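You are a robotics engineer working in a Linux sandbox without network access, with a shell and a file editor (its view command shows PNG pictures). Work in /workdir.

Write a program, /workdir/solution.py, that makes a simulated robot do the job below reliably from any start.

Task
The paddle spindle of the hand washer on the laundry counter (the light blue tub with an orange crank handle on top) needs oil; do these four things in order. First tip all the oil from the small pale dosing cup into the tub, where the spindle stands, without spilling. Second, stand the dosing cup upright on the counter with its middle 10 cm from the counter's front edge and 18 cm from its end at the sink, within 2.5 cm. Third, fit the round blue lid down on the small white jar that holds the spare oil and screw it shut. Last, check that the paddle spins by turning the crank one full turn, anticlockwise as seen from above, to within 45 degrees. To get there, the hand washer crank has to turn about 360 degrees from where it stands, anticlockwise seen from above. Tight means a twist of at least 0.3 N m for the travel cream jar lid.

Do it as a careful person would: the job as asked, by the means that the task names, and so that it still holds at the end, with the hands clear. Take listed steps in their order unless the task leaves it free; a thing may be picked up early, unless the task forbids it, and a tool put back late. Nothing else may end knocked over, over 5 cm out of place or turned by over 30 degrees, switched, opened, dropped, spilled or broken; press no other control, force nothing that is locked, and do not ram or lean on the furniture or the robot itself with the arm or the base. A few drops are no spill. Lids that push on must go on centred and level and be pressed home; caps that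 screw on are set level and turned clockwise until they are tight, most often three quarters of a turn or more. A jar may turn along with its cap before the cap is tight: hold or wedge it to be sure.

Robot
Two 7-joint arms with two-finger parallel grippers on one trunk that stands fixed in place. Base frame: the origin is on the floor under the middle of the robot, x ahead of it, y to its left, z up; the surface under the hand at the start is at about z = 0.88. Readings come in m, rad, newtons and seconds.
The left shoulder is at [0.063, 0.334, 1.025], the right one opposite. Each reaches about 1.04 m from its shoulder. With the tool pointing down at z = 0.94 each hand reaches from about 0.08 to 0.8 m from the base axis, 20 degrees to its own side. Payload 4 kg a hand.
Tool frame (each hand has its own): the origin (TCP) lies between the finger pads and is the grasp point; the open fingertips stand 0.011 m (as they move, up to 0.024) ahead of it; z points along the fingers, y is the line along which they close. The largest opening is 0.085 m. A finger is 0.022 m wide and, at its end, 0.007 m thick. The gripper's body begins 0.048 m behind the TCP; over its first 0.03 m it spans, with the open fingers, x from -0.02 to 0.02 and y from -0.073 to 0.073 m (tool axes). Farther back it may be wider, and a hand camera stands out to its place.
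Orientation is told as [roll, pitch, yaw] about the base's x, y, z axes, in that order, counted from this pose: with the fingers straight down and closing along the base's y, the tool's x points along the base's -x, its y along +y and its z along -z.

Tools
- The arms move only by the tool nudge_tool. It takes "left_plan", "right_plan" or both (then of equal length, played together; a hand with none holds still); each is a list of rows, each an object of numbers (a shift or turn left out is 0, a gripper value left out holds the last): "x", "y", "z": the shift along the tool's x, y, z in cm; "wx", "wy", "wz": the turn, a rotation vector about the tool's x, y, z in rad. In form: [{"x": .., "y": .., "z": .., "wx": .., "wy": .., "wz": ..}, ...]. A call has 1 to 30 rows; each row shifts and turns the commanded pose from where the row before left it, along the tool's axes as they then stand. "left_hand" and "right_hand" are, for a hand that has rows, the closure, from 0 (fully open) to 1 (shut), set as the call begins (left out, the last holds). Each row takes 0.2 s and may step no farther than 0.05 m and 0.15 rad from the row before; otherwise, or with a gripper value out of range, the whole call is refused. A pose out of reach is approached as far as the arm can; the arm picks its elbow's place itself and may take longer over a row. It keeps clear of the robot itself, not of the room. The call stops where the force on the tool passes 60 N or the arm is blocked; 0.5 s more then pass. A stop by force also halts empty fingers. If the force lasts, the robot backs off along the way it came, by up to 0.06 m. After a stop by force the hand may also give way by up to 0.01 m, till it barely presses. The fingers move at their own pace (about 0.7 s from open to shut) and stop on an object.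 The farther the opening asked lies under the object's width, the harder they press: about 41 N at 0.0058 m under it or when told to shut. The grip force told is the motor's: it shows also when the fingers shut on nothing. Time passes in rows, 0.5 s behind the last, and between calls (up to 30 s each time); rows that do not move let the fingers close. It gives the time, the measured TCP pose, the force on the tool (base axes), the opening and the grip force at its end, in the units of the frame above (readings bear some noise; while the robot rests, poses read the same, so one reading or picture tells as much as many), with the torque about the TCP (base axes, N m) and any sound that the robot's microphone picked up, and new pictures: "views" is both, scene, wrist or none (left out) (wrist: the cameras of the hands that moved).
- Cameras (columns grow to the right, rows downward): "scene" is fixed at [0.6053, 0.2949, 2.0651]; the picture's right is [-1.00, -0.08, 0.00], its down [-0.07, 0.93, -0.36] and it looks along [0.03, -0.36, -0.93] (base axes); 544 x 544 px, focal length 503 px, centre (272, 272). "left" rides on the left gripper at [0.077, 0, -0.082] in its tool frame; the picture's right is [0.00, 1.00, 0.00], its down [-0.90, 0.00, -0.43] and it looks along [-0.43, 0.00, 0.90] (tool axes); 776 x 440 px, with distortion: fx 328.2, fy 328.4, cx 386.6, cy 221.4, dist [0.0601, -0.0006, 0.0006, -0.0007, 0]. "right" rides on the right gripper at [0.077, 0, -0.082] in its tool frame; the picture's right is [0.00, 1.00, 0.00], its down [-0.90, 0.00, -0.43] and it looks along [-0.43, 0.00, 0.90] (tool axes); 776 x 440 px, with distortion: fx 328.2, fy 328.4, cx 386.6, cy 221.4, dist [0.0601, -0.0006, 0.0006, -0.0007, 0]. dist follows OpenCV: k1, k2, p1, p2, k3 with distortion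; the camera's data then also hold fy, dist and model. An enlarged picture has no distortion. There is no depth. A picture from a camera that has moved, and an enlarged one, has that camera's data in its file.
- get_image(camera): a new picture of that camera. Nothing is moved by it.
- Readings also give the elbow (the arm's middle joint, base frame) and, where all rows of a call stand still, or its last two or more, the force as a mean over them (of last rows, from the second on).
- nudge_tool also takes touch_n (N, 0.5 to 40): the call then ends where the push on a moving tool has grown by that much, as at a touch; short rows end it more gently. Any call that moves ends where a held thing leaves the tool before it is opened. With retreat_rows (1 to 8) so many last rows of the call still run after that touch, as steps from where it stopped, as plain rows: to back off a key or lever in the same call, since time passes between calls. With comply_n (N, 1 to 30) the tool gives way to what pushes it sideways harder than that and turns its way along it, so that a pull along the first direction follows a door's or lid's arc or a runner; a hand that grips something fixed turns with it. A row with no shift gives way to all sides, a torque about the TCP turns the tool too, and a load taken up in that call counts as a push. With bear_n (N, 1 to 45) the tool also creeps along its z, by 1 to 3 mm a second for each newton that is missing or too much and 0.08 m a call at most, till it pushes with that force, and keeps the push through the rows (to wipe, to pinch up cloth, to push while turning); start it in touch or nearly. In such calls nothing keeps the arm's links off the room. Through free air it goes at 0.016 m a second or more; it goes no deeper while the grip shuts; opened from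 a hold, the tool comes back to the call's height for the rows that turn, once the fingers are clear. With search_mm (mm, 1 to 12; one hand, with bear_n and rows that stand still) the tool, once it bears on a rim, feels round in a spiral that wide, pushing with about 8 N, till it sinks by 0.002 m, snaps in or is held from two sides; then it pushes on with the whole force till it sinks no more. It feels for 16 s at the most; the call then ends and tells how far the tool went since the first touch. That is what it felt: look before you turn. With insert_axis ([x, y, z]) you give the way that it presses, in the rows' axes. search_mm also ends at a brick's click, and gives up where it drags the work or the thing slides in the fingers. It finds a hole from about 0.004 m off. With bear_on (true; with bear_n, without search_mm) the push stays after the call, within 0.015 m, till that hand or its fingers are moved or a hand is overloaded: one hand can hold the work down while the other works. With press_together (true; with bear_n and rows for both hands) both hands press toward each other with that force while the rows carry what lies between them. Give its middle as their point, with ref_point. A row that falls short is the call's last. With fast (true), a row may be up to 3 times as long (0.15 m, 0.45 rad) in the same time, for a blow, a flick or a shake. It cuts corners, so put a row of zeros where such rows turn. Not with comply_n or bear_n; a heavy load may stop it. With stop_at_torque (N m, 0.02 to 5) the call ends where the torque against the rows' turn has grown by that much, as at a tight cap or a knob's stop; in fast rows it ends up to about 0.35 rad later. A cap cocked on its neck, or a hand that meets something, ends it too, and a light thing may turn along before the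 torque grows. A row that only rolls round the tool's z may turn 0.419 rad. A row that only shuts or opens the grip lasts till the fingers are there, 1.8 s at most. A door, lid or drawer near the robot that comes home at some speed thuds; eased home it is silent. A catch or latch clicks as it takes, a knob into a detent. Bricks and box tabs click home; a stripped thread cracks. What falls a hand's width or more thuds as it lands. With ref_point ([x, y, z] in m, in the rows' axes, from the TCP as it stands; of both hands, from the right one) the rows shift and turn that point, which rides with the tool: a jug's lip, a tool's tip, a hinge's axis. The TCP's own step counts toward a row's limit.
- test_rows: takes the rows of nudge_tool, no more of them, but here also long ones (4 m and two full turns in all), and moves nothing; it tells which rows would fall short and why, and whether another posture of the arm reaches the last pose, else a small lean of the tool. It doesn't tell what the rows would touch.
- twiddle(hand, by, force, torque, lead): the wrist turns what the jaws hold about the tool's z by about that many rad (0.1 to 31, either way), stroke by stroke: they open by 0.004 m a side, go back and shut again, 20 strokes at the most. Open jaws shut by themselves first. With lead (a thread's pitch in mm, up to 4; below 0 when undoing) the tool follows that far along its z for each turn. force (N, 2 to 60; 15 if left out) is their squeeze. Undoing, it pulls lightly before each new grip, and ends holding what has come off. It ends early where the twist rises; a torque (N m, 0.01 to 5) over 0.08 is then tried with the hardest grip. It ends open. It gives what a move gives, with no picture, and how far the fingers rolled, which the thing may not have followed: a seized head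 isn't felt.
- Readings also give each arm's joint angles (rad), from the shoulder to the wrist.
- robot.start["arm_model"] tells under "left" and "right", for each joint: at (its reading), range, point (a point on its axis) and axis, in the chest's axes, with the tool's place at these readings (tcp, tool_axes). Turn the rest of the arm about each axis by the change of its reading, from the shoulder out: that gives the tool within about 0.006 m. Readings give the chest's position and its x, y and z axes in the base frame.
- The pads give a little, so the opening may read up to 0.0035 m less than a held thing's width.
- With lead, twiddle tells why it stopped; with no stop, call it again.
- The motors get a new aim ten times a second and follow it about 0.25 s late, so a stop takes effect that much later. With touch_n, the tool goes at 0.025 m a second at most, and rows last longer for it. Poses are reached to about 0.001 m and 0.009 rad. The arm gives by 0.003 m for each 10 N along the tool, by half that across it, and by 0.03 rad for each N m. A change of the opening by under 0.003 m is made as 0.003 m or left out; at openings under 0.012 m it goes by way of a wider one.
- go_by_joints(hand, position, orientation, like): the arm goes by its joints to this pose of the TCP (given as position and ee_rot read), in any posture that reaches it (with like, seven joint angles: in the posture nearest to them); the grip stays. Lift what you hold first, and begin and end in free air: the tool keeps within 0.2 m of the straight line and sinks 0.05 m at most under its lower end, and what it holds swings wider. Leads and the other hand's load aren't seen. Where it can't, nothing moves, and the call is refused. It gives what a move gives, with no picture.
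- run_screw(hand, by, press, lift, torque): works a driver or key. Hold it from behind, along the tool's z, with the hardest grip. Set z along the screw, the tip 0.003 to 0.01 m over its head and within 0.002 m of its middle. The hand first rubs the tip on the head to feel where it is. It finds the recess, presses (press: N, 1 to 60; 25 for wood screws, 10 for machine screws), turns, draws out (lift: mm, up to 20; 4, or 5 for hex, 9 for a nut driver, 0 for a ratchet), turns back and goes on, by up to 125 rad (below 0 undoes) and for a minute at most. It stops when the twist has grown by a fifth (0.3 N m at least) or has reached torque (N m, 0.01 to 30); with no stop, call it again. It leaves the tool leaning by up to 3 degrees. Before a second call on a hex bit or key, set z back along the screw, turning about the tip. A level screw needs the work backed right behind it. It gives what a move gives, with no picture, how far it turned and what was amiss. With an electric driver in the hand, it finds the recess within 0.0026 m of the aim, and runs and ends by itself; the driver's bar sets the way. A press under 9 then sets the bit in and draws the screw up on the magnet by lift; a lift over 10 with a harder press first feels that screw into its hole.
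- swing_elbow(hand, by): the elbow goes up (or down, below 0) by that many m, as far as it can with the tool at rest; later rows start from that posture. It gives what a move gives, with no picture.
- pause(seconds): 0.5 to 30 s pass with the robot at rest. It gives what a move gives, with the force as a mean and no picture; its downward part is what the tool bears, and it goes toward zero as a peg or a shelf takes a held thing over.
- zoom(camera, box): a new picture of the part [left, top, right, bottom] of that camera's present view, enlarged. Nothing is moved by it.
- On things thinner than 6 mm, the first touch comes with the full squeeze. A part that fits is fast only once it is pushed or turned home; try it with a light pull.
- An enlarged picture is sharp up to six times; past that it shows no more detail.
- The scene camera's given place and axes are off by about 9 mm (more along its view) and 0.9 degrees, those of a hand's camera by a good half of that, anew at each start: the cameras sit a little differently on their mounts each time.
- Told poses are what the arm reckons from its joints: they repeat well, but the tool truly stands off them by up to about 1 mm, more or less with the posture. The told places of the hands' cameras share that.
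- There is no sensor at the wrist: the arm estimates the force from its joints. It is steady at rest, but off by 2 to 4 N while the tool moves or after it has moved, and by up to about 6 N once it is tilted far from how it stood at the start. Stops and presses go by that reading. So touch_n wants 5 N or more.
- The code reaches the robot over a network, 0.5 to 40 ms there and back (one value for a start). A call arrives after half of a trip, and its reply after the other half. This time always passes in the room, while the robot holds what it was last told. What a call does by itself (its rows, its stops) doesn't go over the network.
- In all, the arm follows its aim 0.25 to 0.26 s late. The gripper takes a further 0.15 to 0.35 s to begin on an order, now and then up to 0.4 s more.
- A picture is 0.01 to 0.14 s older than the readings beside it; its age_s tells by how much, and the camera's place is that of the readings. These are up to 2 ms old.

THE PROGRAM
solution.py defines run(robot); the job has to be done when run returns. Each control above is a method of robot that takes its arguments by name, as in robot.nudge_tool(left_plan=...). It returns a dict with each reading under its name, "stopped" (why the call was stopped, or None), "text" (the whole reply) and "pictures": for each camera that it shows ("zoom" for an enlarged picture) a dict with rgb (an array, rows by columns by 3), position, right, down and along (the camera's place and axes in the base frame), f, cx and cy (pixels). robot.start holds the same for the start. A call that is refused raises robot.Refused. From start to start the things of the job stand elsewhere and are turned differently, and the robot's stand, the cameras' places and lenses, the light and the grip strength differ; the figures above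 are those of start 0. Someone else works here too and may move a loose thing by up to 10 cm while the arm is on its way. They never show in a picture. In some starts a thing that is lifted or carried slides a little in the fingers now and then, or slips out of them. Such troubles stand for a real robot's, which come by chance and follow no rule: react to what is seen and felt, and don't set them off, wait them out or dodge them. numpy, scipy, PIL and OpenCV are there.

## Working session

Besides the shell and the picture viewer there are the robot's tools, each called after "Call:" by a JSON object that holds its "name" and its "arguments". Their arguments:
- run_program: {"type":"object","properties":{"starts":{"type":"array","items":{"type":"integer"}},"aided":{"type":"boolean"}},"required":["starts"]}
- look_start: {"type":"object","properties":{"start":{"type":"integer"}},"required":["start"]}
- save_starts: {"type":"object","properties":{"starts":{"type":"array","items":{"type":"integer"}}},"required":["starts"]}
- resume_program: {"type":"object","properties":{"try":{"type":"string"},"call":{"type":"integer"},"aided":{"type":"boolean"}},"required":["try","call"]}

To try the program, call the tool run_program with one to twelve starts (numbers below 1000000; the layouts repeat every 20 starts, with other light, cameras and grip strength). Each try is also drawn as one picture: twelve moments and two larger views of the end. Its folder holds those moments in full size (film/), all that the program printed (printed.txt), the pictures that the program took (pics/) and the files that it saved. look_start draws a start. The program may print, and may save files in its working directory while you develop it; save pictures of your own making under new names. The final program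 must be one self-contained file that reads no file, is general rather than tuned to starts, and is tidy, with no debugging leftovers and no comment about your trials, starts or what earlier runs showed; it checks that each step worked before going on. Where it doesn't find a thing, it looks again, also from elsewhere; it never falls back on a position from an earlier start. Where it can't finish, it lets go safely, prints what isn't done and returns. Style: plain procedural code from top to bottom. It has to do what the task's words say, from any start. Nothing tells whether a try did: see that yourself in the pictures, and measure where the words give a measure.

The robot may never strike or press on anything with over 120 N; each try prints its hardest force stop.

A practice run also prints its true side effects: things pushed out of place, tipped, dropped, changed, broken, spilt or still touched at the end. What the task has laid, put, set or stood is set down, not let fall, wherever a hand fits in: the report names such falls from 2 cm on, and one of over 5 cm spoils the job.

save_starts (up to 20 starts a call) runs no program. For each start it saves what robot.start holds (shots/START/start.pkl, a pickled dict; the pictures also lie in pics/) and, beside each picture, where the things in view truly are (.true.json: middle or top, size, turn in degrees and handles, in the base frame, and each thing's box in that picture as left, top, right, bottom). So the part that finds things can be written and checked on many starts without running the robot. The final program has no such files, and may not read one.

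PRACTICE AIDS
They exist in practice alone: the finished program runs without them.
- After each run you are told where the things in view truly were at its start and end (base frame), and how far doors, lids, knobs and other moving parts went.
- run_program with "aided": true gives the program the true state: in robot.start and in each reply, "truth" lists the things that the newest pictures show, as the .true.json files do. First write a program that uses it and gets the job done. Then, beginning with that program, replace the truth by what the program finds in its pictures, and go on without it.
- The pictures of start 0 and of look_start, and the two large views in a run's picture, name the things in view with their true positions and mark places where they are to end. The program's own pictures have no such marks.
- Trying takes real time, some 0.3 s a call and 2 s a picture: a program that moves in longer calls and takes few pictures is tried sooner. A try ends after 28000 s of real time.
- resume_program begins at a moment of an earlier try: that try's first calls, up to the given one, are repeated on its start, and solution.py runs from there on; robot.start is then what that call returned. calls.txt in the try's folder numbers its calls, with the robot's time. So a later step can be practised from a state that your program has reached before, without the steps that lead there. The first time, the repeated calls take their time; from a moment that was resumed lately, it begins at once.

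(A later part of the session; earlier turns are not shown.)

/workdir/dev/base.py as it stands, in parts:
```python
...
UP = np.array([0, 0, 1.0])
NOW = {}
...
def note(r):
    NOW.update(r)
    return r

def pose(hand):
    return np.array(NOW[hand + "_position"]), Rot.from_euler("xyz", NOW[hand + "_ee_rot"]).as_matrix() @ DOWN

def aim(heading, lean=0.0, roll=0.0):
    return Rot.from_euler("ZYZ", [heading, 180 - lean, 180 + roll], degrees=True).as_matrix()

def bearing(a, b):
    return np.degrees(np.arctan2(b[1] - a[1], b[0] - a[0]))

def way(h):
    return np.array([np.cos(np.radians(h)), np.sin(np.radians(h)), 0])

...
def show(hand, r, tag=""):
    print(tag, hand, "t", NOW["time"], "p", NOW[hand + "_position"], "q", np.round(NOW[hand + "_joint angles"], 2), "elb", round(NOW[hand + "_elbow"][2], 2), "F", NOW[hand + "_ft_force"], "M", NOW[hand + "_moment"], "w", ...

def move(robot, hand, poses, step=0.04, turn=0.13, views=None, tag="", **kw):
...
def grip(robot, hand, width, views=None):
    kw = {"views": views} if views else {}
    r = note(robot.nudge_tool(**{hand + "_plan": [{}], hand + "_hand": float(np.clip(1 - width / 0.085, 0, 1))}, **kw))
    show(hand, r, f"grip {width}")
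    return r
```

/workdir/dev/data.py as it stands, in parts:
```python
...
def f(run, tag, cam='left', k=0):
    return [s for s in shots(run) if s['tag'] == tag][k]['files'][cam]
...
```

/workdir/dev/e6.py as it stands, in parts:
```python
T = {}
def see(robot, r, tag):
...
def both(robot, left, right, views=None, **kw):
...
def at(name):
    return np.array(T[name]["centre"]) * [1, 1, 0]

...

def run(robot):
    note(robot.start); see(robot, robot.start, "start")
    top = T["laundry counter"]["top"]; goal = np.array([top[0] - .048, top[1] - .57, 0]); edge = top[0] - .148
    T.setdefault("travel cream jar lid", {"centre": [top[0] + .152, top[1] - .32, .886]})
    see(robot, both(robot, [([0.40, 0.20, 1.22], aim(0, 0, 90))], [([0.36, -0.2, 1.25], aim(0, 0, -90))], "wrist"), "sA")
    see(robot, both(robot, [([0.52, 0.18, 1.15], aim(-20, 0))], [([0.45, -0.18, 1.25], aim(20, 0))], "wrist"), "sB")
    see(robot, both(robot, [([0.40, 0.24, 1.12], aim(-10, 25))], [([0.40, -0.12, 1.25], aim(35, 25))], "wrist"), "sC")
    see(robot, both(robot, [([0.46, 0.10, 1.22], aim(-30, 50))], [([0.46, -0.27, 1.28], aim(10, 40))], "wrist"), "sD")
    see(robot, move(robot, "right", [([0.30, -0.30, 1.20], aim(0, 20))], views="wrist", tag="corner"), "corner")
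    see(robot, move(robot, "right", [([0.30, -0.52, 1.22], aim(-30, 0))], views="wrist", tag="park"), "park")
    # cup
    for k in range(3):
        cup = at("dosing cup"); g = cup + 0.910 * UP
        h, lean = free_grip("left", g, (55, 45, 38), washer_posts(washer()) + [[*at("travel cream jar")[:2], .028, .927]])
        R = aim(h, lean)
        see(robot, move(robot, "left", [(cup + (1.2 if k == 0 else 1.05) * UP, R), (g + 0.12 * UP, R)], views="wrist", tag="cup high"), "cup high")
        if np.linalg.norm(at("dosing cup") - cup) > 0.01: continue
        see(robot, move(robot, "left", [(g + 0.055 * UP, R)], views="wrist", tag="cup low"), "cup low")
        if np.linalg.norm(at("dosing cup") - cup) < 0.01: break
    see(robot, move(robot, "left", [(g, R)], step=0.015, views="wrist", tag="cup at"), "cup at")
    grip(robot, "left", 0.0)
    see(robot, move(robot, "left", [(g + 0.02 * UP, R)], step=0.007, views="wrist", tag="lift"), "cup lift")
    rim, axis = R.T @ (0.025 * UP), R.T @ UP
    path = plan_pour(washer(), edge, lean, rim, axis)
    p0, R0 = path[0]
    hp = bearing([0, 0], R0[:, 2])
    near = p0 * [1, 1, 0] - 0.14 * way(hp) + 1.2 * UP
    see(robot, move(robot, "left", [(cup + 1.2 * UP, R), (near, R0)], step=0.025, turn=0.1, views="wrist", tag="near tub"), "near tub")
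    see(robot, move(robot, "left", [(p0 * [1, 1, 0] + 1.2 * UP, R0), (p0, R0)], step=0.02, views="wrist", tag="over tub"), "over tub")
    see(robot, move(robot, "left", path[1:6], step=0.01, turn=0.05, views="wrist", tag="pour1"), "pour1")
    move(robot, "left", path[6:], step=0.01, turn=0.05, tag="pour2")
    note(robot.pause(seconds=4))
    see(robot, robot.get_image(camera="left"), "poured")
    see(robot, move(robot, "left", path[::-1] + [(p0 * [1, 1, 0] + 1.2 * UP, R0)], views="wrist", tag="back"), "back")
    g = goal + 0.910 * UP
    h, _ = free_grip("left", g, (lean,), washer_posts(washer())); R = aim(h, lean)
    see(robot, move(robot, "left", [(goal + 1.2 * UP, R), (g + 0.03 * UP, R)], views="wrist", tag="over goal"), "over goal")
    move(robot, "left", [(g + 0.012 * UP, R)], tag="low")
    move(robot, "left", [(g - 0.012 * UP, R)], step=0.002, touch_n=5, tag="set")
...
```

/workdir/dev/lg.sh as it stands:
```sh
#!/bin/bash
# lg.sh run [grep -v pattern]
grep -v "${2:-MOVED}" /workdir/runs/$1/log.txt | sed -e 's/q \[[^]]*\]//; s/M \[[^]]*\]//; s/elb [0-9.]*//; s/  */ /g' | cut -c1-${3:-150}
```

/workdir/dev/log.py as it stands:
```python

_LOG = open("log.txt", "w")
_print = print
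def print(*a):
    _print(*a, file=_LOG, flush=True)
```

```bash
cd /workdir; for s in 9 15; do dev/lg.sh 013_start$s "MOVED\|^both\|^pin\|^grip\|^{" | sed 's/err.*deg//'; done; cd dev; python data.py /tmp/m.png 4 400 013_start{9,15}:{"pull:right:2","pull:right:5","pull:right:9","end:right"}
```

```text
cup at  left t 9.6 p [0.504, 0.0669, 0.91] F [1.2, 1.1, 2.8] w 0.0852 0.0 
press left t 12.2 p [0.5041, 0.0668, 0.9103] F [-0.7, 1.8, 9.2] w 0.0545 33.2 
press right t 18.8 p [0.4266, 0.0852, 0.9051] F [0.6, -2.3, 9.1] w 0.0379 0.3 
pull  right t 26.3 p [0.4454, 0.0798, 0.9205] F [-0.7, -0.9, -0.4] w 0.0067 3.8 
 left F [0.3, 1.2, 3.2] [0.435, 0.085, 0.888] 0.916 8
pull  right t 28.2 p [0.448, 0.0805, 0.9355] F [1.5, -1.6, -1.5] w 0.0041 35.3 
 left F [0.5, 1.4, 4.5] [0.438, 0.087, 0.894] 0.932 8
pull  right t 29.4 p [0.4468, 0.0802, 0.944] F [1.7, -1.6, -7.1] w 0.0041 35.4 
 left F [0.6, 1.8, 9.4] [0.438, 0.086, 0.898] 0.94 8
pull  right t 30.5 p [0.4471, 0.0804, 0.9582] F [-0.8, 0.1, -3.7] w 0.0041 35.0 
 left F [1.4, 0.7, 7.3] [0.438, 0.086, 0.907] 0.954 31
pull  right t 31.7 p [0.4529, 0.0792, 0.9634] F [-2.3, -2.5, -8.5] w 0.0041 34.9 
 left F [3.2, 0.7, 11.0] [0.443, 0.084, 0.911] 0.96 31
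pull  right t 33.1 p [0.457, 0.0786, 0.9742] F [-6.5, 0.3, -9.4] w 0.0041 35.1 
 left F [4.9, -0.3, 14.4] [0.447, 0.085, 0.92] 0.97 42
pull  right t 34.4 p [0.4647, 0.0765, 0.9903] F [-0.1, -0.5, 0.4] w 0.0041 34.9 
 left F [1.1, -0.9, 1.6] [0.455, 0.079, 0.936] 0.987 78
pull  right t 35.4 p [0.4613, 0.0771, 0.9963] F [-1.8, -0.7, -1.0] w 0.0041 34.6 
 left F [1.3, -1.2, 2.7] [0.452, 0.082, 0.941] 0.993 78
pull  right t 36.6 p [0.4615, 0.0768, 1.0059] F [-1.4, -0.2, -2.0] w 0.0041 35.1 
 left F [1.6, -0.2, 2.9] [0.452, 0.082, 0.95] 1.002 84
pull  right t 37.7 p [0.4618, 0.0776, 1.0159] F [-0.8, -0.6, 0.9] w 0.0041 34.9 
 left F [1.4, 0.5, 2.9] [0.453, 0.081, 0.959] 1.012 91
back  right t 46.2 p [0.4127, 0.0878, 0.9118] F [-1.8, 1.3, 7.0] w 0.0041 34.7 
unpin  right t 48.7 p [0.3575, 0.1, 0.9557] F [-1.6, 0.7, 1.1] w 0.0401 0.1 
up  left t 50.5 p [0.5048, 0.0668, 0.9715] F [-0.4, 1.0, 2.4] w 0.0557 29.9 
cup at  left t 9.3 p [0.501, 0.1633, 0.9111] F [-1.3, -2.5, 0.4] w 0.0851 0.1 
press left t 11.8 p [0.5008, 0.163, 0.9103] F [-1.8, -1.8, 5.8] w 0.0532 27.7 
press right t 18.2 p [0.4286, 0.1339, 0.9052] F [3.4, -0.6, 4.6] w 0.0388 0.2 
pull  right t 22.7 p [0.4471, 0.139, 0.9204] F [2.9, -2.5, -1.4] w 0.0038 30.0 
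 left F [-1.2, -2.0, 0.8] [0.436, 0.14, 0.888] 0.911 3
pull  right t 24.0 p [0.4487, 0.1424, 0.9351] F [4.5, -1.3, -2.8] w 0.0038 29.6 
 left F [-1.2, -1.4, 2.3] [0.44, 0.143, 0.894] 0.925 3
pull  right t 25.2 p [0.4486, 0.1418, 0.9459] F [4.7, -2.1, -7.4] w 0.0038 30.4 
 left F [-2.5, -1.3, 5.3] [0.44, 0.141, 0.899] 0.935 3
pull  right t 26.3 p [0.4483, 0.1417, 0.9554] F [3.5, -2.0, -5.8] w 0.0038 29.6 
 left F [-1.2, -0.6, 5.7] [0.439, 0.136, 0.905] 0.944 16
pull  right t 27.6 p [0.4547, 0.1442, 0.9657] F [2.1, -2.9, -7.6] w 0.0038 29.5 
 left F [1.2, 0.8, 7.4] [0.443, 0.137, 0.913] 0.955 25
pull  right t 28.8 p [0.4589, 0.1464, 0.9725] F [0.7, -3.3, -10.8] w 0.0035 30.0 
 left F [2.9, 1.5, 8.9] [0.447, 0.137, 0.917] 0.961 28
pull  right t 30.1 p [0.4613, 0.1457, 0.9822] F [-2.8, -3.8, -16.0] w 0.0035 30.2 
 left F [4.2, 1.9, 13.3] [0.45, 0.135, 0.926] 0.971 33
pull  right t 31.5 p [0.4624, 0.148, 1.0002] F [-1.7, -3.7, -11.8] w 0.0035 29.8 
 left F [3.9, 1.2, 10.4] [0.451, 0.136, 0.944] 0.991 54
pull  right t 32.4 p [0.4611, 0.147, 1.0037] F [-3.0, -3.0, -14.3] w 0.0035 29.1 
 left F [4.3, 1.3, 12.8] [0.449, 0.137, 0.947] 0.995 54
pull  right t 33.8 p [0.4643, 0.147, 1.0221] F [0.5, -3.1, -6.8] w 0.0035 29.3 
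 left F [2.1, 0.6, 6.0] [0.451, 0.14, 0.966] 1.013 84
back  right t 42.3 p [0.4155, 0.1298, 0.911] F [3.4, -2.8, 2.1] w 0.0035 29.7 
unpin  right t 44.6 p [0.3631, 0.1091, 0.9558] F [2.7, -0.3, -1.3] w 0.0395 0.0 
up  left t 46.3 p [0.5017, 0.1638, 0.9705] F [-0.6, -0.9, -1.3] w 0.0539 27.2 
```

View /tmp/m.png

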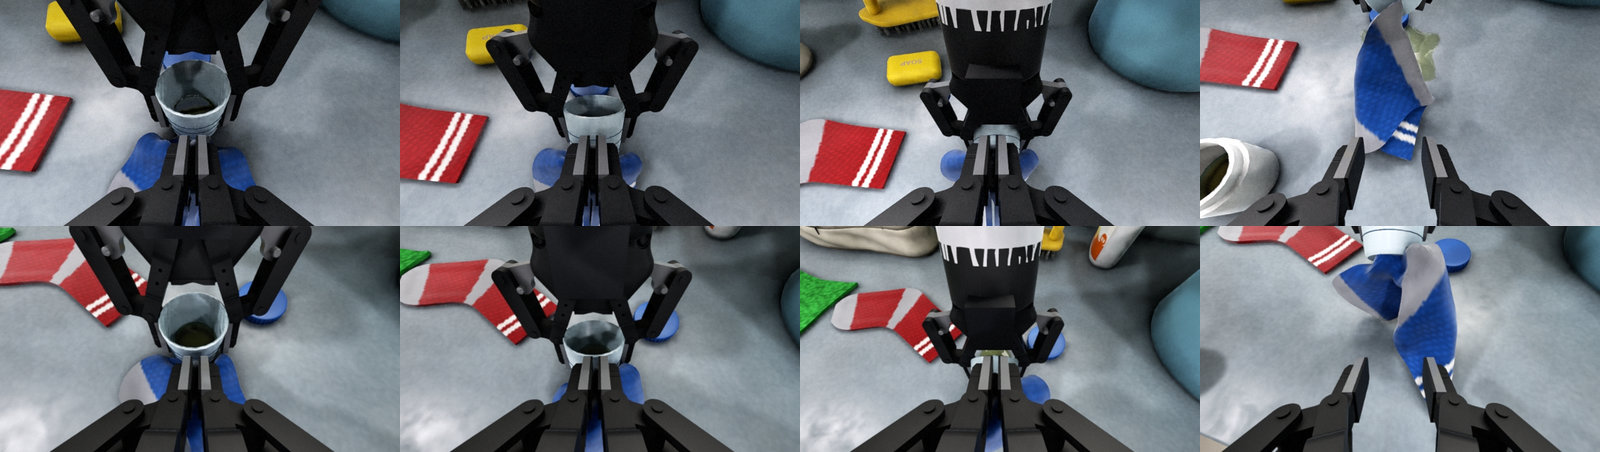

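```bash
cd /workdir; python - <<'E'
s=open('dev/e6.py').read()
s=s[:s.index('def run(robot):')]+'''
def run(robot):
    note(robot.start); see(robot, robot.start, "start")
    both(robot, [([0.40, 0.20, 1.22], aim(0, 0, 90)), ([0.45, 0.25, 1.15], aim(-40, 20))], [([0.36, -0.2, 1.25], aim(0, 0, -90)), ([0.38, -0.12, 1.15], aim(20, 25))])
    cup = at("dosing cup"); sock = at("blue sock")
    h = bearing(sock, cup)
    g = cup + 0.911 * UP; R = aim(h - 90, 45)
    Rr = aim(h + 10, 50); pin = cup - 0.065 * way(h) + 0.893 * UP; tip = pin - 0.022 * Rr[:, 2]
    move(robot, "left", [(g + 0.1 * UP, R), (g, R)], step=0.02, tag="cup at")
    grip(robot, "left", 0.0)
    move(robot, "right", [(tip + 0.1 * UP - 0.08 * way(h), Rr), (tip + 0.02 * UP - 0.03 * way(h), Rr), (tip + 0.01 * UP, Rr)], tag="pin low", right_hand=0.55)
    move(robot, "right", [(tip - 0.015 * UP, Rr)], step=0.002, touch_n=8, tag="pin")
    p, _ = pose("right")
    s = Rr.T @ (-0.4 * UP)
    r = note(robot.nudge_tool(right_plan=[dict(x=s[0], y=s[1], z=s[2])])); show("right", r, "press")
    see(robot, grip(robot, "right", 0.0, views="wrist"), "pinched")
    s = Rr.T @ (0.7 * UP)
    note(robot.nudge_tool(right_plan=[dict(x=s[0], y=s[1], z=s[2])]))
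    s = Rr.T @ (-0.3 * way(h))
    for k in range(1, 16):
        r = note(robot.nudge_tool(right_plan=[dict(x=s[0], y=s[1], z=s[2])] * 2, left_plan=[{}] * 2, views="wrist" if k % 2 else None))
        see(robot, r, "pull"); show("right", r, "pull")
        print("     left F", NOW["left_ft_force"], NOW["left_width"], T["blue sock"]["centre"], T["dosing cup"]["tilt"])
        if np.linalg.norm(NOW["right_ft_force"]) > 50 or r["stopped"]: break
    for k in range(2):
        r = note(robot.pause(seconds=10)); show("right", r, "creep")
    see(robot, grip(robot, "right", 0.04, views="wrist"), "let go")
    see(robot, move(robot, "right", [(pose("right")[0] + 0.05 * UP - 0.03 * way(h), Rr)], views="wrist", tag="unpin"), "unpin")
    see(robot, move(robot, "left", [(pose("left")[0] + 0.06 * UP, R)], step=0.01, views="wrist", tag="up"), "up")
    see(robot, robot.get_image(camera="right"), "end")
'''
s=s.replace('views="wrist" if k % 2 else None','**({"views": "wrist"} if k % 3 == 0 else {})')
open('dev/e10.py','w').write(s)
E
cat dev/base.py dev/log.py dev/plan.py dev/e10.py > solution.py
```

```text
(no output)
```

Call:
{"name": "run_program", "arguments": {"starts": [9,15], "aided": true}}

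```text
start 9: the program ran to its end; ended at 62 s after 29 calls; force stops 0; side effects: sock blue was pushed out of place; dose cup is still touched; picture: runs/014_start9/film.png
truly, at the start (base frame, m): dosing cup middle [0.502, 0.068, 0.911], turned -159.0 degrees; hand washer middle [0.636, -0.259, 0.98], turned 92.0 degrees; laundry counter top [0.428, 0.38, 0.88], turned -90.0 degrees; travel cream jar middle [0.392, 0.233, 0.903], turned 114.0 degrees; hand washer crank middle [0.663, -0.258, 1.028], turned to -0.0 degrees (shut 0.0, open 360.0); blue sock middle [0.429, 0.084, 0.883], its own corners [[0.479, 0.158, 0.883], [0.42, 0.182, 0.883], [0.352, 0.019, 0.883], [0.409, -0.028, 0.883]], 100% lying open; scouring sponge middle [0.4, -0.32, 0.896]; travel cream jar lid middle [0.58, 0.06, 0.886], turned 90.0 degrees; red sock middle [0.536, 0.304, 0.883], its own corners [[0.557, 0.392, 0.883], [0.494, 0.394, 0.883], [0.486, 0.214, 0.883], [0.555, 0.189, 0.883]], 100% lying open
truly, at the end (base frame, m): dosing cup middle [0.501, 0.067, 0.972], turned -161.0 degrees; hand washer middle [0.636, -0.259, 0.98], turned 92.0 degrees; travel cream jar middle [0.392, 0.233, 0.903], turned 114.0 degrees; hand washer crank middle [0.663, -0.258, 1.028], turned to -0.0 degrees (shut 0.0, open 360.0); blue sock middle [0.46, 0.086, 0.898], its own corners [[0.503, 0.132, 0.888], [0.448, 0.162, 0.883], [0.412, 0.069, 0.883], [0.453, 0.007, 0.883]], 66% lying open; travel cream jar lid middle [0.58, 0.06, 0.886], turned 90.0 degrees; laundry soap bar middle [0.66, 0.17, 0.893], turned 90.0 degrees; red sock middle [0.536, 0.304, 0.883], its own corners [[0.557, 0.392, 0.883], [0.494, 0.394, 0.883], [0.486, 0.214, 0.883], [0.555, 0.189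, 0.883]], 100% lying open; scrubbing brush middle [0.78, 0.167, 0.922], turned 95.0 degrees; mould remover spray middle [0.83, 0.0, 1.015], turned -180.0 degrees; scouring sponge middle [0.4, -0.32, 0.896]; top middle laundry counter drawer middle [0.447, 0.38, 0.671], slid to 0.0 (shut 0.0, open 0.38)
truly, parts that move: hand washer crank turns from 0 (shut) to 360 (open) degrees: -0 at the start, -0 to -0 on the way, -0 at the end; top middle laundry counter drawer slides from 0 (shut) to 380 (open) mm: 0 at the start, 0 to 0 on the way, 0 at the end

start 15: the program ran to its end; ended at 61 s after 29 calls; force stops 0; side effects: sock blue was pushed out of place; dose cup is still touched; picture: runs/014_start15/film.png
truly, at the start (base frame, m): dosing cup middle [0.499, 0.162, 0.909], turned -49.0 degrees; hand washer middle [0.665, -0.163, 0.98], turned 166.0 degrees; laundry counter top [0.428, 0.43, 0.88], turned -90.0 degrees; travel cream jar middle [0.304, 0.348, 0.903], turned -17.0 degrees; hand washer crank middle [0.672, -0.137, 1.028], turned to 0.0 degrees (shut 0.0, open 360.0); scouring sponge middle [0.4, -0.27, 0.896]; blue sock middle [0.428, 0.135, 0.883], its own corners [[0.477, 0.21, 0.883], [0.419, 0.234, 0.883], [0.35, 0.068, 0.883], [0.407, 0.021, 0.883]], 100% lying open
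truly, at the end (base frame, m): dosing cup middle [0.5, 0.162, 0.969], turned -51.0 degrees; hand washer middle [0.665, -0.163, 0.98], turned 166.0 degrees; travel cream jar middle [0.304, 0.348, 0.903], turned -17.0 degrees; hand washer crank middle [0.672, -0.137, 1.028], turned to 0.0 degrees (shut 0.0, open 360.0); blue sock middle [0.451, 0.138, 0.899], its own corners [[0.501, 0.188, 0.918], [0.47, 0.218, 0.883], [0.381, 0.07, 0.883], [0.447, 0.037, 0.883]], 83% lying open; travel cream jar lid middle [0.58, 0.11, 0.886], turned 90.0 degrees; laundry soap bar middle [0.66, 0.22, 0.893], turned 90.0 degrees; red sock middle [0.536, 0.354, 0.883], its own corners [[0.557, 0.442, 0.883], [0.494, 0.444, 0.883], [0.486, 0.265, 0.883], [0.555, 0.239, 0.883]], 100% lying open; scrubbing brush middle [0.78, 0.217, 0.922], turned 95.0 degrees; mould remover spray middle [0.83, 0.05, 1.015], turned -180.0 degrees; scouring sponge middle [0.4, -0.27, 0.896]; top middle laundry counter drawer middle [0.447, 0.43, 0.671], slid to 0.0 (shut 0.0, open 0.38); canvas shoe middle [0.7, 0.53, 0.943], turned 98.0 degrees
truly, parts that move: hand washer crank turns from 0 (shut) to 360 (open) degrees: 0 at the start, 0 to 0 on the way, 0 at the end; top middle laundry counter drawer slides from 0 (shut) to 380 (open) mm: 0 at the start, 0 to 0 on the way, 0 at the end
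```

```bash
cd /workdir; for s in 9 15; do dev/lg.sh 014_start$s "MOVED\|^both\|^pin\|^grip\|^{" | sed 's/err.*deg//; s/right t//' | paste -s -d' \n' | cut -c1-190; done; cd dev; python data.py /tmp/m.png 4 400 014_start{9,15}:{"pinched:right","pull:right:5","let go:right","end:right"}
```

```text
cup at  left t 9.7 p [0.5032, 0.0676, 0.9102] F [0.0, 0.1, 3.6] w 0.0852 0.0  press  18.1 p [0.4222, 0.0823, 0.9053] F [-0.4, -1.8, 9.0] w 0.0379 0.8 
pull  23.1 p [0.4174, 0.0828, 0.908] F [3.4, -1.7, 1.7] w 0.0041 35.2   left F [-2.2, -0.2, 1.9] 0.054 [0.424, 0.086, 0.884] 4
pull  24.0 p [0.4128, 0.083, 0.908] F [4.7, -1.8, 0.8] w 0.0041 35.0   left F [-3.1, -0.3, 3.6] 0.054 [0.42, 0.086, 0.884] 5
pull  25.0 p [0.4087, 0.0835, 0.9079] F [8.3, -3.4, 1.5] w 0.0041 35.3   left F [-5.8, 0.5, 3.9] 0.0533 [0.417, 0.086, 0.884] 6
pull  26.0 p [0.4052, 0.0832, 0.9078] F [11.5, -3.3, 0.8] w 0.0041 35.0   left F [-10.2, 0.9, 4.9] 0.0533 [0.414, 0.086, 0.884] 6
pull  26.9 p [0.4016, 0.0828, 0.9081] F [14.3, -2.7, -0.6] w 0.0041 33.5   left F [-13.6, 1.9, 5.0] 0.0533 [0.411, 0.085, 0.884] 6
pull  27.9 p [0.3981, 0.0834, 0.9078] F [19.2, -4.4, -0.9] w 0.0041 34.4   left F [-16.9, 4.0, 4.2] 0.0533 [0.408, 0.085, 0.884] 6
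pull  28.9 p [0.3946, 0.0834, 0.908] F [21.5, -5.5, -2.3] w 0.0041 34.9   left F [-20.6, 3.5, 7.3] 0.0533 [0.406, 0.085, 0.884] 7
pull  29.8 p [0.3915, 0.0831, 0.9084] F [25.0, -6.9, -1.6] w 0.0041 34.9   left F [-24.6, 4.0, 6.7] 0.0533 [0.403, 0.085, 0.884] 7
pull  30.7 p [0.3879, 0.083, 0.9088] F [29.9, -5.9, -1.8] w 0.0041 35.0   left F [-27.1, 3.8, 6.5] 0.0533 [0.401, 0.084, 0.884] 7
pull  31.7 p [0.3847, 0.0836, 0.9087] F [33.3, -7.3, 0.7] w 0.0041 34.7   left F [-30.7, 5.7, 7.9] 0.0533 [0.399, 0.085, 0.884] 8
pull  32.6 p [0.3811, 0.0835, 0.909] F [36.6, -8.8, -1.2] w 0.0041 34.4   left F [-35.4, 6.9, 8.3] 0.0533 [0.396, 0.084, 0.885] 8
pull  33.6 p [0.3779, 0.0832, 0.9093] F [39.6, -9.0, -2.4] w 0.0041 34.9   left F [-38.7, 7.2, 10.0] 0.0533 [0.393, 0.084, 0.885] 9
pull  34.6 p [0.373, 0.0837, 0.9096] F [42.2, -9.9, -1.8] w 0.0041 35.3   left F [-39.9, 8.5, 8.5] 0.0533 [0.389, 0.084, 0.885] 9
pull  35.5 p [0.3676, 0.0853, 0.9096] F [41.5, -10.2, -1.7] w 0.0041 34.4   left F [-41.1, 7.8, 7.8] 0.0533 [0.384, 0.086, 0.885] 10
pull  36.4 p [0.3621, 0.0864, 0.9097] F [42.5, -8.5, -2.2] w 0.0041 34.9   left F [-41.6, 6.2, 7.2] 0.0533 [0.379, 0.087, 0.885] 10
creep  47.0 p [0.3613, 0.0872, 0.9096] F [41.2, -8.0, -1.9] w 0.0041 35.1  creep  57.5 p [0.3613, 0.0872, 0.9096] F [41.1, -7.9, -1.8] w 0.0041 34.7 
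unpin   59.6 p [0.3036, 0.1072, 0.9586] F [-0.9, -1.8, 1.3] w 0.0401 0.1  up  left t 61.6 p [0.5026, 0.0681, 0.9717] F [-1.2, -1.2, 3.6] w 0.0528 33.1 
cup at  left t 8.9 p [0.4996, 0.1627, 0.9106] F [-1.7, -3.4, 1.5] w 0.0851 0.1  press  17.6 p [0.4236, 0.1311, 0.9053] F [2.9, -1.1, 3.3] w 0.0385 0.5 
pull  21.2 p [0.4187, 0.1283, 0.9081] F [6.9, -0.9, -0.7] w 0.0046 18.3   left F [-2.9, -2.8, 2.0] 0.0525 [0.425, 0.135, 0.884] 4
pull  22.2 p [0.4141, 0.1258, 0.9083] F [6.7, -1.9, -1.4] w 0.0046 17.8   left F [-4.6, -3.2, 2.1] 0.0525 [0.423, 0.132, 0.884] 4
pull  23.1 p [0.4097, 0.1237, 0.9084] F [10.0, 0.0, -2.5] w 0.0046 18.4   left F [-6.7, -3.2, 2.0] 0.0525 [0.421, 0.129, 0.884] 4
pull  24.0 p [0.4057, 0.121, 0.9087] F [13.0, 1.3, -1.2] w 0.0046 18.2   left F [-8.4, -3.7, 2.8] 0.0525 [0.418, 0.126, 0.884] 4
pull  24.9 p [0.402, 0.1188, 0.9088] F [13.1, 1.3, -2.8] w 0.0046 18.0   left F [-10.6, -4.2, 3.8] 0.0525 [0.417, 0.124, 0.884] 5
pull  25.9 p [0.3981, 0.1172, 0.9089] F [16.6, 2.1, -1.8] w 0.0046 18.3   left F [-13.7, -5.0, 4.7] 0.0525 [0.415, 0.122, 0.884] 5
pull  26.8 p [0.3941, 0.1145, 0.9098] F [19.4, 3.2, -1.8] w 0.0046 18.4   left F [-15.5, -6.1, 6.0] 0.0525 [0.413, 0.119, 0.885] 5
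pull  27.8 p [0.3905, 0.1129, 0.91] F [22.5, 4.2, -1.7] w 0.0046 18.7   left F [-17.6, -7.3, 7.0] 0.0525 [0.411, 0.118, 0.885] 5
pull  28.7 p [0.3865, 0.1109, 0.9108] F [25.7, 6.3, -1.6] w 0.0046 18.0   left F [-20.4, -7.9, 7.7] 0.0525 [0.408, 0.116, 0.885] 5
pull  29.6 p [0.3825, 0.109, 0.9111] F [27.3, 6.6, -2.1] w 0.0046 17.6   left F [-22.8, -8.0, 8.6] 0.0525 [0.406, 0.114, 0.885] 6
pull  31.1 p [0.378, 0.1076, 0.9114] F [30.4, 7.6, -2.7] w 0.0038 30.0   left F [-24.7, -8.2, 10.1] 0.0525 [0.404, 0.113, 0.885] 6
pull  32.0 p [0.3748, 0.1062, 0.912] F [33.8, 9.8, -2.9] w 0.0038 29.9   left F [-27.4, -9.1, 12.0] 0.0525 [0.401, 0.112, 0.885] 7
pull  32.9 p [0.3702, 0.1039, 0.9119] F [37.2, 12.1, -3.3] w 0.0038 29.8   left F [-27.1, -11.9, 13.2] 0.0525 [0.397, 0.11, 0.885] 7
pull  33.9 p [0.366, 0.1021, 0.9122] F [38.5, 12.4, -3.8] w 0.0038 30.1   left F [-27.5, -13.2, 15.3] 0.0525 [0.393, 0.108, 0.886] 8
pull  34.8 p [0.3606, 0.1003, 0.9131] F [38.0, 11.9, -4.8] w 0.0038 29.9   left F [-27.9, -14.1, 17.5] 0.0525 [0.388, 0.107, 0.886] 8
creep  45.3 p [0.3562, 0.1008, 0.9127] F [32.1, 10.2, -3.7] w 0.0038 30.1  creep  55.9 p [0.3557, 0.1008, 0.9127] F [31.4, 9.9, -3.8] w 0.0038 30.3 
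unpin   59.0 p [0.3123, 0.0873, 0.9596] F [2.4, 0.0, -1.0] w 0.0399 0.1  up  left t 61.0 p [0.5003, 0.1631, 0.9708] F [-0.7, -1.2, -1.9] w 0.0528 29.1 
```

View /tmp/m.png

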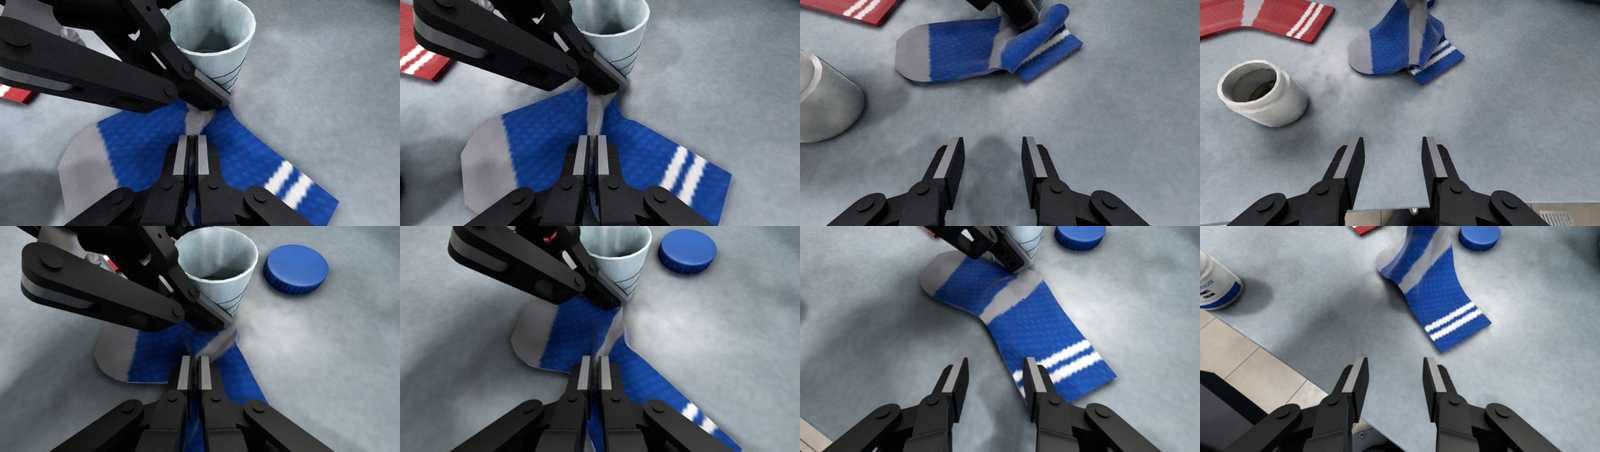

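```bash
cd /workdir; python - <<'E'
s=open('dev/e6.py').read()
s=s[:s.index('def run(robot):')]+'''
def run(robot):
    note(robot.start); see(robot, robot.start, "start")
    both(robot, [([0.40, 0.20, 1.22], aim(0, 0, 90)), ([0.45, 0.25, 1.15], aim(-40, 20))], [([0.36, -0.2, 1.25], aim(0, 0, -90)), ([0.36, -0.3, 1.25], aim(20, 25))])
    cup = at("dosing cup")
    g = cup + 0.913 * UP; R = aim(-25, 58)
    move(robot, "left", [(g + 0.1 * UP, R), (g, R)], step=0.02, tag="cup at")
    grip(robot, "left", 0.0)
    g = np.array([0.6, 0.08, 1.25])
    see(robot, move(robot, "left", [(cup + 1.15 * UP, R), (g, R)], step=0.03, views="wrist"), "up")
    for k in (1, 2, 3):
        see(robot, move(robot, "left", [(g, aim(-25, 58 + 55 * s, 172 * s)) for s in np.linspace((k - 1) / 3, k / 3, 5)[1:]], turn=0.1, views="wrist"), "roll")
        print(T["blue sock"]["centre"], T["dosing cup"]["tilt"])
    for k in range(2):
        R = pose("left")[1]; s = R.T @ UP * 4
        rows = [dict(x=a * s[0], y=a * s[1], z=a * s[2]) for a in (-1, 1) * 6]
        see(robot, note(robot.nudge_tool(left_plan=rows, views="both")), "shake")
        print(T["blue sock"]["centre"], T["dosing cup"]["tilt"])
'''
open('dev/e11.py','w').write(s)
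E
cat dev/base.py dev/log.py dev/plan.py dev/e11.py > solution.py
```

```text
(no output)
```

Call:
{"name": "run_program", "arguments": {"starts": [9,15], "aided": true}}

```text
start 9: the program ran to its end; ended at 33 s after 9 calls; force stops 0; side effects: dose cup tipped; spilled 18 ml or g; sock blue was pushed out of place; dose cup is still touched; sock blue is still touched; something was spilt; picture: runs/015_start9/film.png
truly, at the start (base frame, m): dosing cup middle [0.502, 0.068, 0.911], turned -159.0 degrees; hand washer middle [0.636, -0.259, 0.98], turned 92.0 degrees; laundry counter top [0.428, 0.38, 0.88], turned -90.0 degrees; travel cream jar middle [0.392, 0.233, 0.903], turned 114.0 degrees; hand washer crank middle [0.663, -0.258, 1.028], turned to -0.0 degrees (shut 0.0, open 360.0); blue sock middle [0.429, 0.084, 0.883], its own corners [[0.479, 0.158, 0.883], [0.42, 0.182, 0.883], [0.352, 0.019, 0.883], [0.409, -0.028, 0.883]], 100% lying open; scouring sponge middle [0.4, -0.32, 0.896]; travel cream jar lid middle [0.58, 0.06, 0.886], turned 90.0 degrees; red sock middle [0.536, 0.304, 0.883], its own corners [[0.557, 0.392, 0.883], [0.494, 0.394, 0.883], [0.486, 0.214, 0.883], [0.555, 0.189, 0.883]], 100% lying open
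truly, at the end (base frame, m): dosing cup middle [0.603, 0.081, 1.251], turned 106.0 degrees; hand washer middle [0.636, -0.259, 0.98], turned 92.0 degrees; laundry counter top [0.428, 0.38, 0.88], turned -90.0 degrees; travel cream jar middle [0.392, 0.233, 0.903], turned 114.0 degrees; hand washer crank middle [0.663, -0.258, 1.028], turned to -0.0 degrees (shut 0.0, open 360.0); blue sock middle [0.6, 0.129, 1.248], its own corners [[0.639, 0.105, 1.263], [0.622, 0.146, 1.218], [0.591, 0.176, 1.193], [0.635, 0.117, 1.198]], 37% lying open; scouring sponge middle [0.4, -0.32, 0.896]; travel cream jar lid middle [0.58, 0.06, 0.886], turned 90.0 degrees; mould remover spray middle [0.83, 0.0, 1.015], turned -180.0 degrees; laundry soap bar middle [0.66, 0.17, 0.893], turned 90.0 degrees; scrubbing brush middle [0.78, 0.167, 0.922], turned 95.0 degrees; red sock middle [0.536, 0.304, 0.883], its own corners [[0.557, 0.392, 0.883], [0.494, 0.394, 0.883], [0.486, 0.214, 0.883], [0.555, 0.189, 0.883]], 100% lying open
truly, parts that move: hand washer crank turns from 0 (shut) to 360 (open) degrees: -0 at the start, -0 to -0 on the way, -0 at the end; top middle laundry counter drawer slides from 0 (shut) to 380 (open) mm: 0 at the start, 0 to 0 on the way, 0 at the end; mould remover spray trigger turns from 0 (shut) to 20 (open) degrees: -0 at the start, -0 to -0 on the way, -0 at the end

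start 15: the program ran to its end; ended at 30 s after 9 calls; force stops 0; side effects: none; picture: runs/015_start15/film.png
truly, at the start (base frame, m): dosing cup middle [0.499, 0.162, 0.909], turned -49.0 degrees; hand washer middle [0.665, -0.163, 0.98], turned 166.0 degrees; laundry counter top [0.428, 0.43, 0.88], turned -90.0 degrees; travel cream jar middle [0.304, 0.348, 0.903], turned -17.0 degrees; hand washer crank middle [0.672, -0.137, 1.028], turned to 0.0 degrees (shut 0.0, open 360.0); scouring sponge middle [0.4, -0.27, 0.896]; blue sock middle [0.428, 0.135, 0.883], its own corners [[0.477, 0.21, 0.883], [0.419, 0.234, 0.883], [0.35, 0.068, 0.883], [0.407, 0.021, 0.883]], 100% lying open
truly, at the end (base frame, m): dosing cup middle [0.499, 0.162, 0.909], turned -49.0 degrees; hand washer middle [0.665, -0.163, 0.98], turned 166.0 degrees; laundry counter top [0.428, 0.43, 0.88], turned -90.0 degrees; travel cream jar middle [0.304, 0.348, 0.903], turned -17.0 degrees; hand washer crank middle [0.672, -0.137, 1.028], turned to 0.0 degrees (shut 0.0, open 360.0); scouring sponge middle [0.4, -0.27, 0.896]; travel cream jar lid middle [0.58, 0.11, 0.886], turned 90.0 degrees; mould remover spray middle [0.83, 0.05, 1.015], turned -180.0 degrees; laundry soap bar middle [0.66, 0.22, 0.893], turned 90.0 degrees; blue sock middle [0.428, 0.135, 0.883], its own corners [[0.477, 0.21, 0.883], [0.419, 0.234, 0.883], [0.35, 0.068, 0.883], [0.407, 0.021, 0.883]], 100% lying open; scrubbing brush middle [0.78, 0.217, 0.922], turned 95.0 degrees
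truly, parts that move: hand washer crank turns from 0 (shut) to 360 (open) degrees: 0 at the start, 0 to 0 on the way, 0 at the end; top middle laundry counter drawer slides from 0 (shut) to 380 (open) mm: 0 at the start, 0 to 0 on the way, 0 at the end
```

```bash
cd /workdir; for s in 9 15; do dev/lg.sh 015_start$s "MOVED\|^both\|^pin\|^grip\|^{" | grep "^\["; done; cd dev; python data.py /tmp/m.png 3 520 015_start{9,15}:{"roll:left:1","roll:left:2","shake:left:1"}
```

```text
[0.607, 0.112, 1.165] 51
[0.611, 0.123, 1.207] 111
[0.602, 0.128, 1.248] 168
[0.601, 0.129, 1.247] 169
[0.6, 0.128, 1.248] 169
[0.428, 0.135, 0.883] 4
[0.428, 0.135, 0.883] 4
[0.428, 0.135, 0.883] 4
[0.428, 0.135, 0.883] 4
[0.428, 0.135, 0.883] 4
```

View /tmp/m.png

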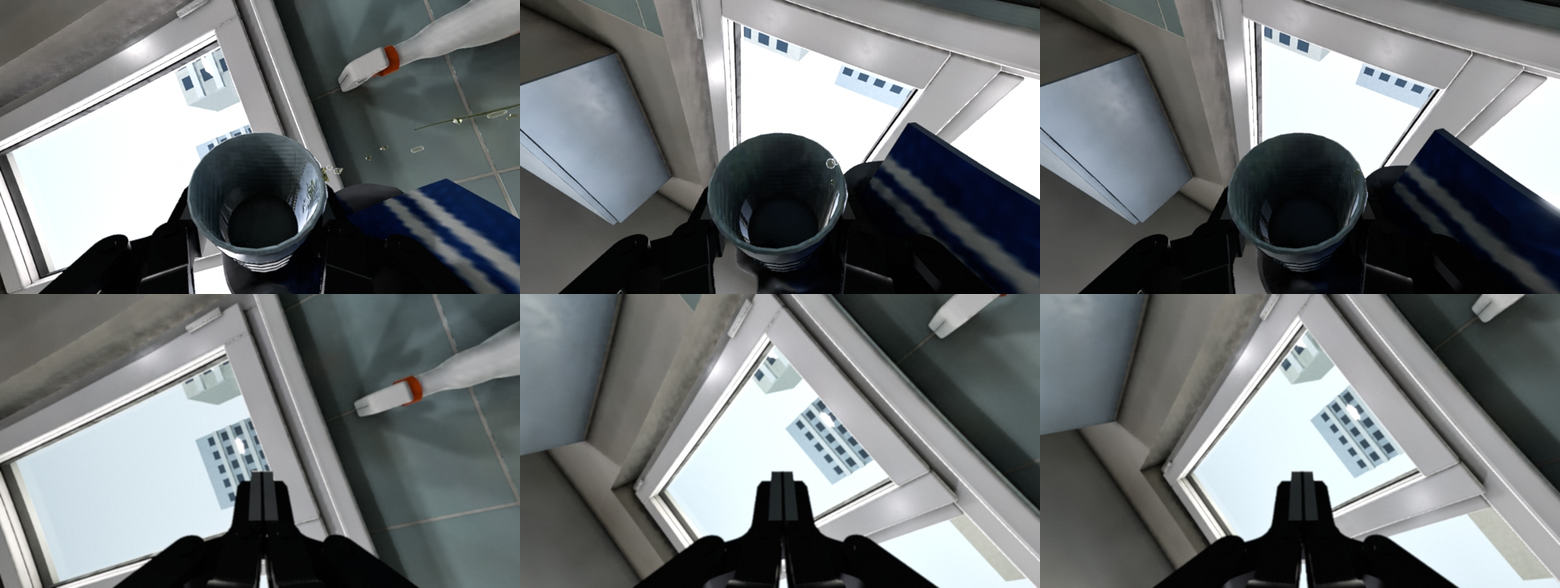

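```bash
cd /workdir; sed -n 3,5p runs/015_start15/log.txt | cut -c1-700; grep "^side\|^below" runs/011_start9/log.txt | cut -c1-600; python - <<'E'
import sys; sys.path.insert(0,'dev')
import data, cv2, numpy as np
a=cv2.imread(data.f('runs/015_start9','shake','left',1))[170:440,250:620]
b=cv2.imread(data.f('runs/015_start9','up','left',0))[170:440,250:620]
c=cv2.imread(data.f('runs/008_start9','over goal','left',0))[170:440,250:620]
d=cv2.imread(data.f('runs/008_start15','over goal','left',0))[170:440,250:620]
g=lambda i,k:(255*(i/255.)**k).astype('u1')
cv2.imwrite('/tmp/m.png',cv2.resize(np.vstack([np.hstack([g(a,.45),g(b,.8)]),np.hstack([g(c,.7),g(d,.7)])]),None,fx=1.7,fy=1.7,interpolation=cv2.INTER_CUBIC))
E
```

```text
cup at err 55.6mm 0.1deg left t 12.5 p [0.5007, 0.1625, 0.9686] q [-0.55  0.5  -1.08  2.53 -0.39 -0.75  0.65] elb 1.4 F [-0.9, -1.7, -0.7] M [0.07, 0.17, 0.29] w 0.0851 0.1 left hand out of reach, approached as far as the arm can: row 12 (row 12: joint 4 at its end (1 is at the shoulder); short by 0.005 m and 0.0 rad)
grip 0.0 left t 14.4 p [0.5007, 0.1627, 0.9683] q [-0.55  0.5  -1.08  2.53 -0.38 -0.75  0.65] elb 1.4 F [-0.8, -1.8, -1.2] M [-0.03, 0.09, 0.23] w 0.0 21.7 
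 err 0.8mm 0.1deg left t 18.0 p [0.5998, 0.0792, 1.2501] q [-2.29 -0.06 -2.62  1.61 -0.23  0.48  0.24] elb 1.44 F [-1.5, -0.8, -1.5] M [-0.2, -0.02, 0.1] w 0.0 21.5 
side err 99.3mm 22.0deg right t 22.2 p [0.4289, -0.0226, 1.0008] q [-1.58 -0.78 -1.51  2.52 -2.17  1.33  2.11] elb 1.32 F [-2.2, -0.6, 0.1] M [0.27, -0.49, -0.23] w 0.0852 0.1 right hand out of reach, approached as far as the arm can: row 1 (row 1: joint 4 at its end (1 is at the shoulder); short by 0.017 m and 0.07 rad)
below err 65.9mm 56.2deg right t 23.1 p [0.429, -0.0216, 1.0016] q [-1.57 -0.78 -1.51  2.53 -2.18  1.33  2.1 ] elb 1.32 F [-0.9, -0.6, -0.6] M [0.24, -0.43, 0.19] w 0.0852 0.1 right hand out of reach, approached as far as the arm can: row 1 (row 1: joint 4 at its end (1 is at the shoulder); short by 0.007 m and 0.122 rad)
```

View /tmp/m.png

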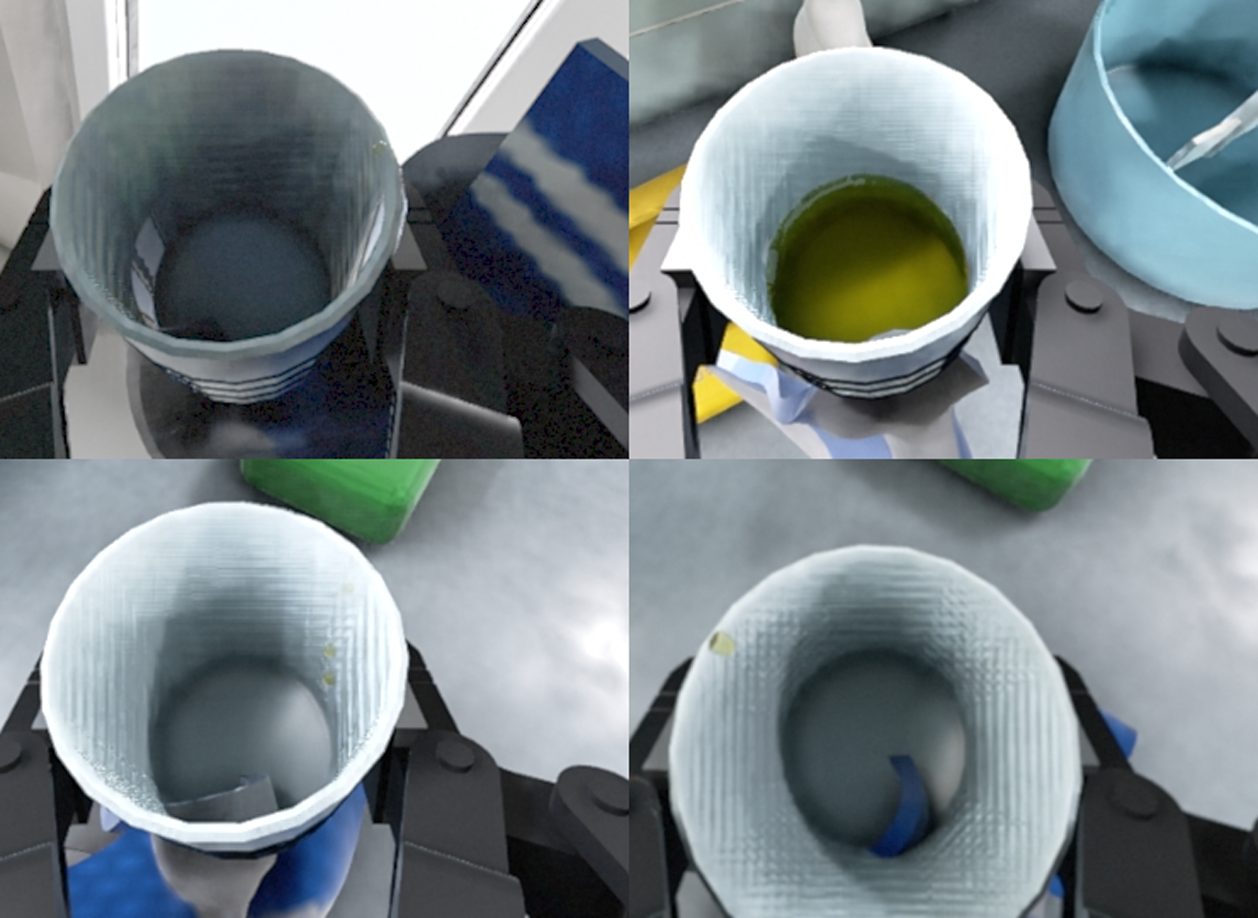

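```bash
cd /workdir; python - <<'E'
s=open('dev/e6.py').read()
s=s[:s.index('def run(robot):')]+'''
def shift(robot, hand, v, n=1, **kw):
    s = pose(hand)[1].T @ v * 100 / n
    return note(robot.nudge_tool(**{hand + "_plan": [dict(x=s[0], y=s[1], z=s[2])] * n}, **kw))

def run(robot):
    note(robot.start); see(robot, robot.start, "start")
    both(robot, [([0.40, 0.20, 1.22], aim(0, 0, 90)), ([0.45, 0.25, 1.15], aim(-40, 20))], [([0.36, -0.2, 1.25], aim(0, 0, -90)), ([0.38, -0.12, 1.15], aim(20, 25))])
    cup = at("dosing cup"); sock = at("blue sock")
    h = bearing(sock, cup)
    g = cup + 0.911 * UP + 0.002 * way(h); R = aim(h, -25)
    Rr = aim(h, 50); pin = cup - 0.06 * way(h) + 0.893 * UP; tip = pin - 0.022 * Rr[:, 2]
    move(robot, "left", [(g + 0.1 * UP, R), (g, R)], step=0.02, tag="cup at")
    grip(robot, "left", 0.0)
    move(robot, "right", [(tip + 0.1 * UP - 0.08 * way(h), Rr), (tip + 0.02 * UP - 0.03 * way(h), Rr), (tip + 0.01 * UP, Rr)], tag="pin low", right_hand=0.55)
    move(robot, "right", [(tip - 0.015 * UP, Rr)], step=0.002, touch_n=8, tag="pin")
    shift(robot, "right", -0.004 * UP)
    see(robot, grip(robot, "right", 0.0, views="wrist"), "pinched")
    shift(robot, "right", 0.014 * UP, 2)
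    shift(robot, "left", 0.008 * UP, 2)
    f0 = np.array(NOW["left_ft_force"])
    L = 0.039
    for k in range(8):
        r = shift(robot, "right", -0.003 * way(h)); L += 0.003
        f = np.array(NOW["left_ft_force"]) - f0
        print("out", f, NOW["right_ft_force"])
        if np.linalg.norm(f) > 3.5: break
    see(robot, robot.get_image(camera="right"), "taut")
    p, _ = pose("right"); E = p + L * way(h)
    ray = lambda a: np.sin(np.radians(a)) * UP - np.cos(np.radians(a)) * way(h)
    move(robot, "right", [(E + (L - 0.006) * ray(a), Rr) for a in range(0, 61, 10)], step=0.005, tag="arc")
    for k in range(14):
        r = shift(robot, "right", 0.005 * ray(60), 2, views="wrist")
        see(robot, r, "pull")
        f = np.array(NOW["left_ft_force"]) - f0
        print("up", k, f, NOW["right_ft_force"], T["dosing cup"]["tilt"])
        if T["dosing cup"]["tilt"] > 22: break
    see(robot, robot.get_image(camera="left"), "end")
'''
open('dev/e12.py','w').write(s)
E
cat dev/base.py dev/log.py dev/plan.py dev/e12.py > solution.py
```

```text
(no output)
```

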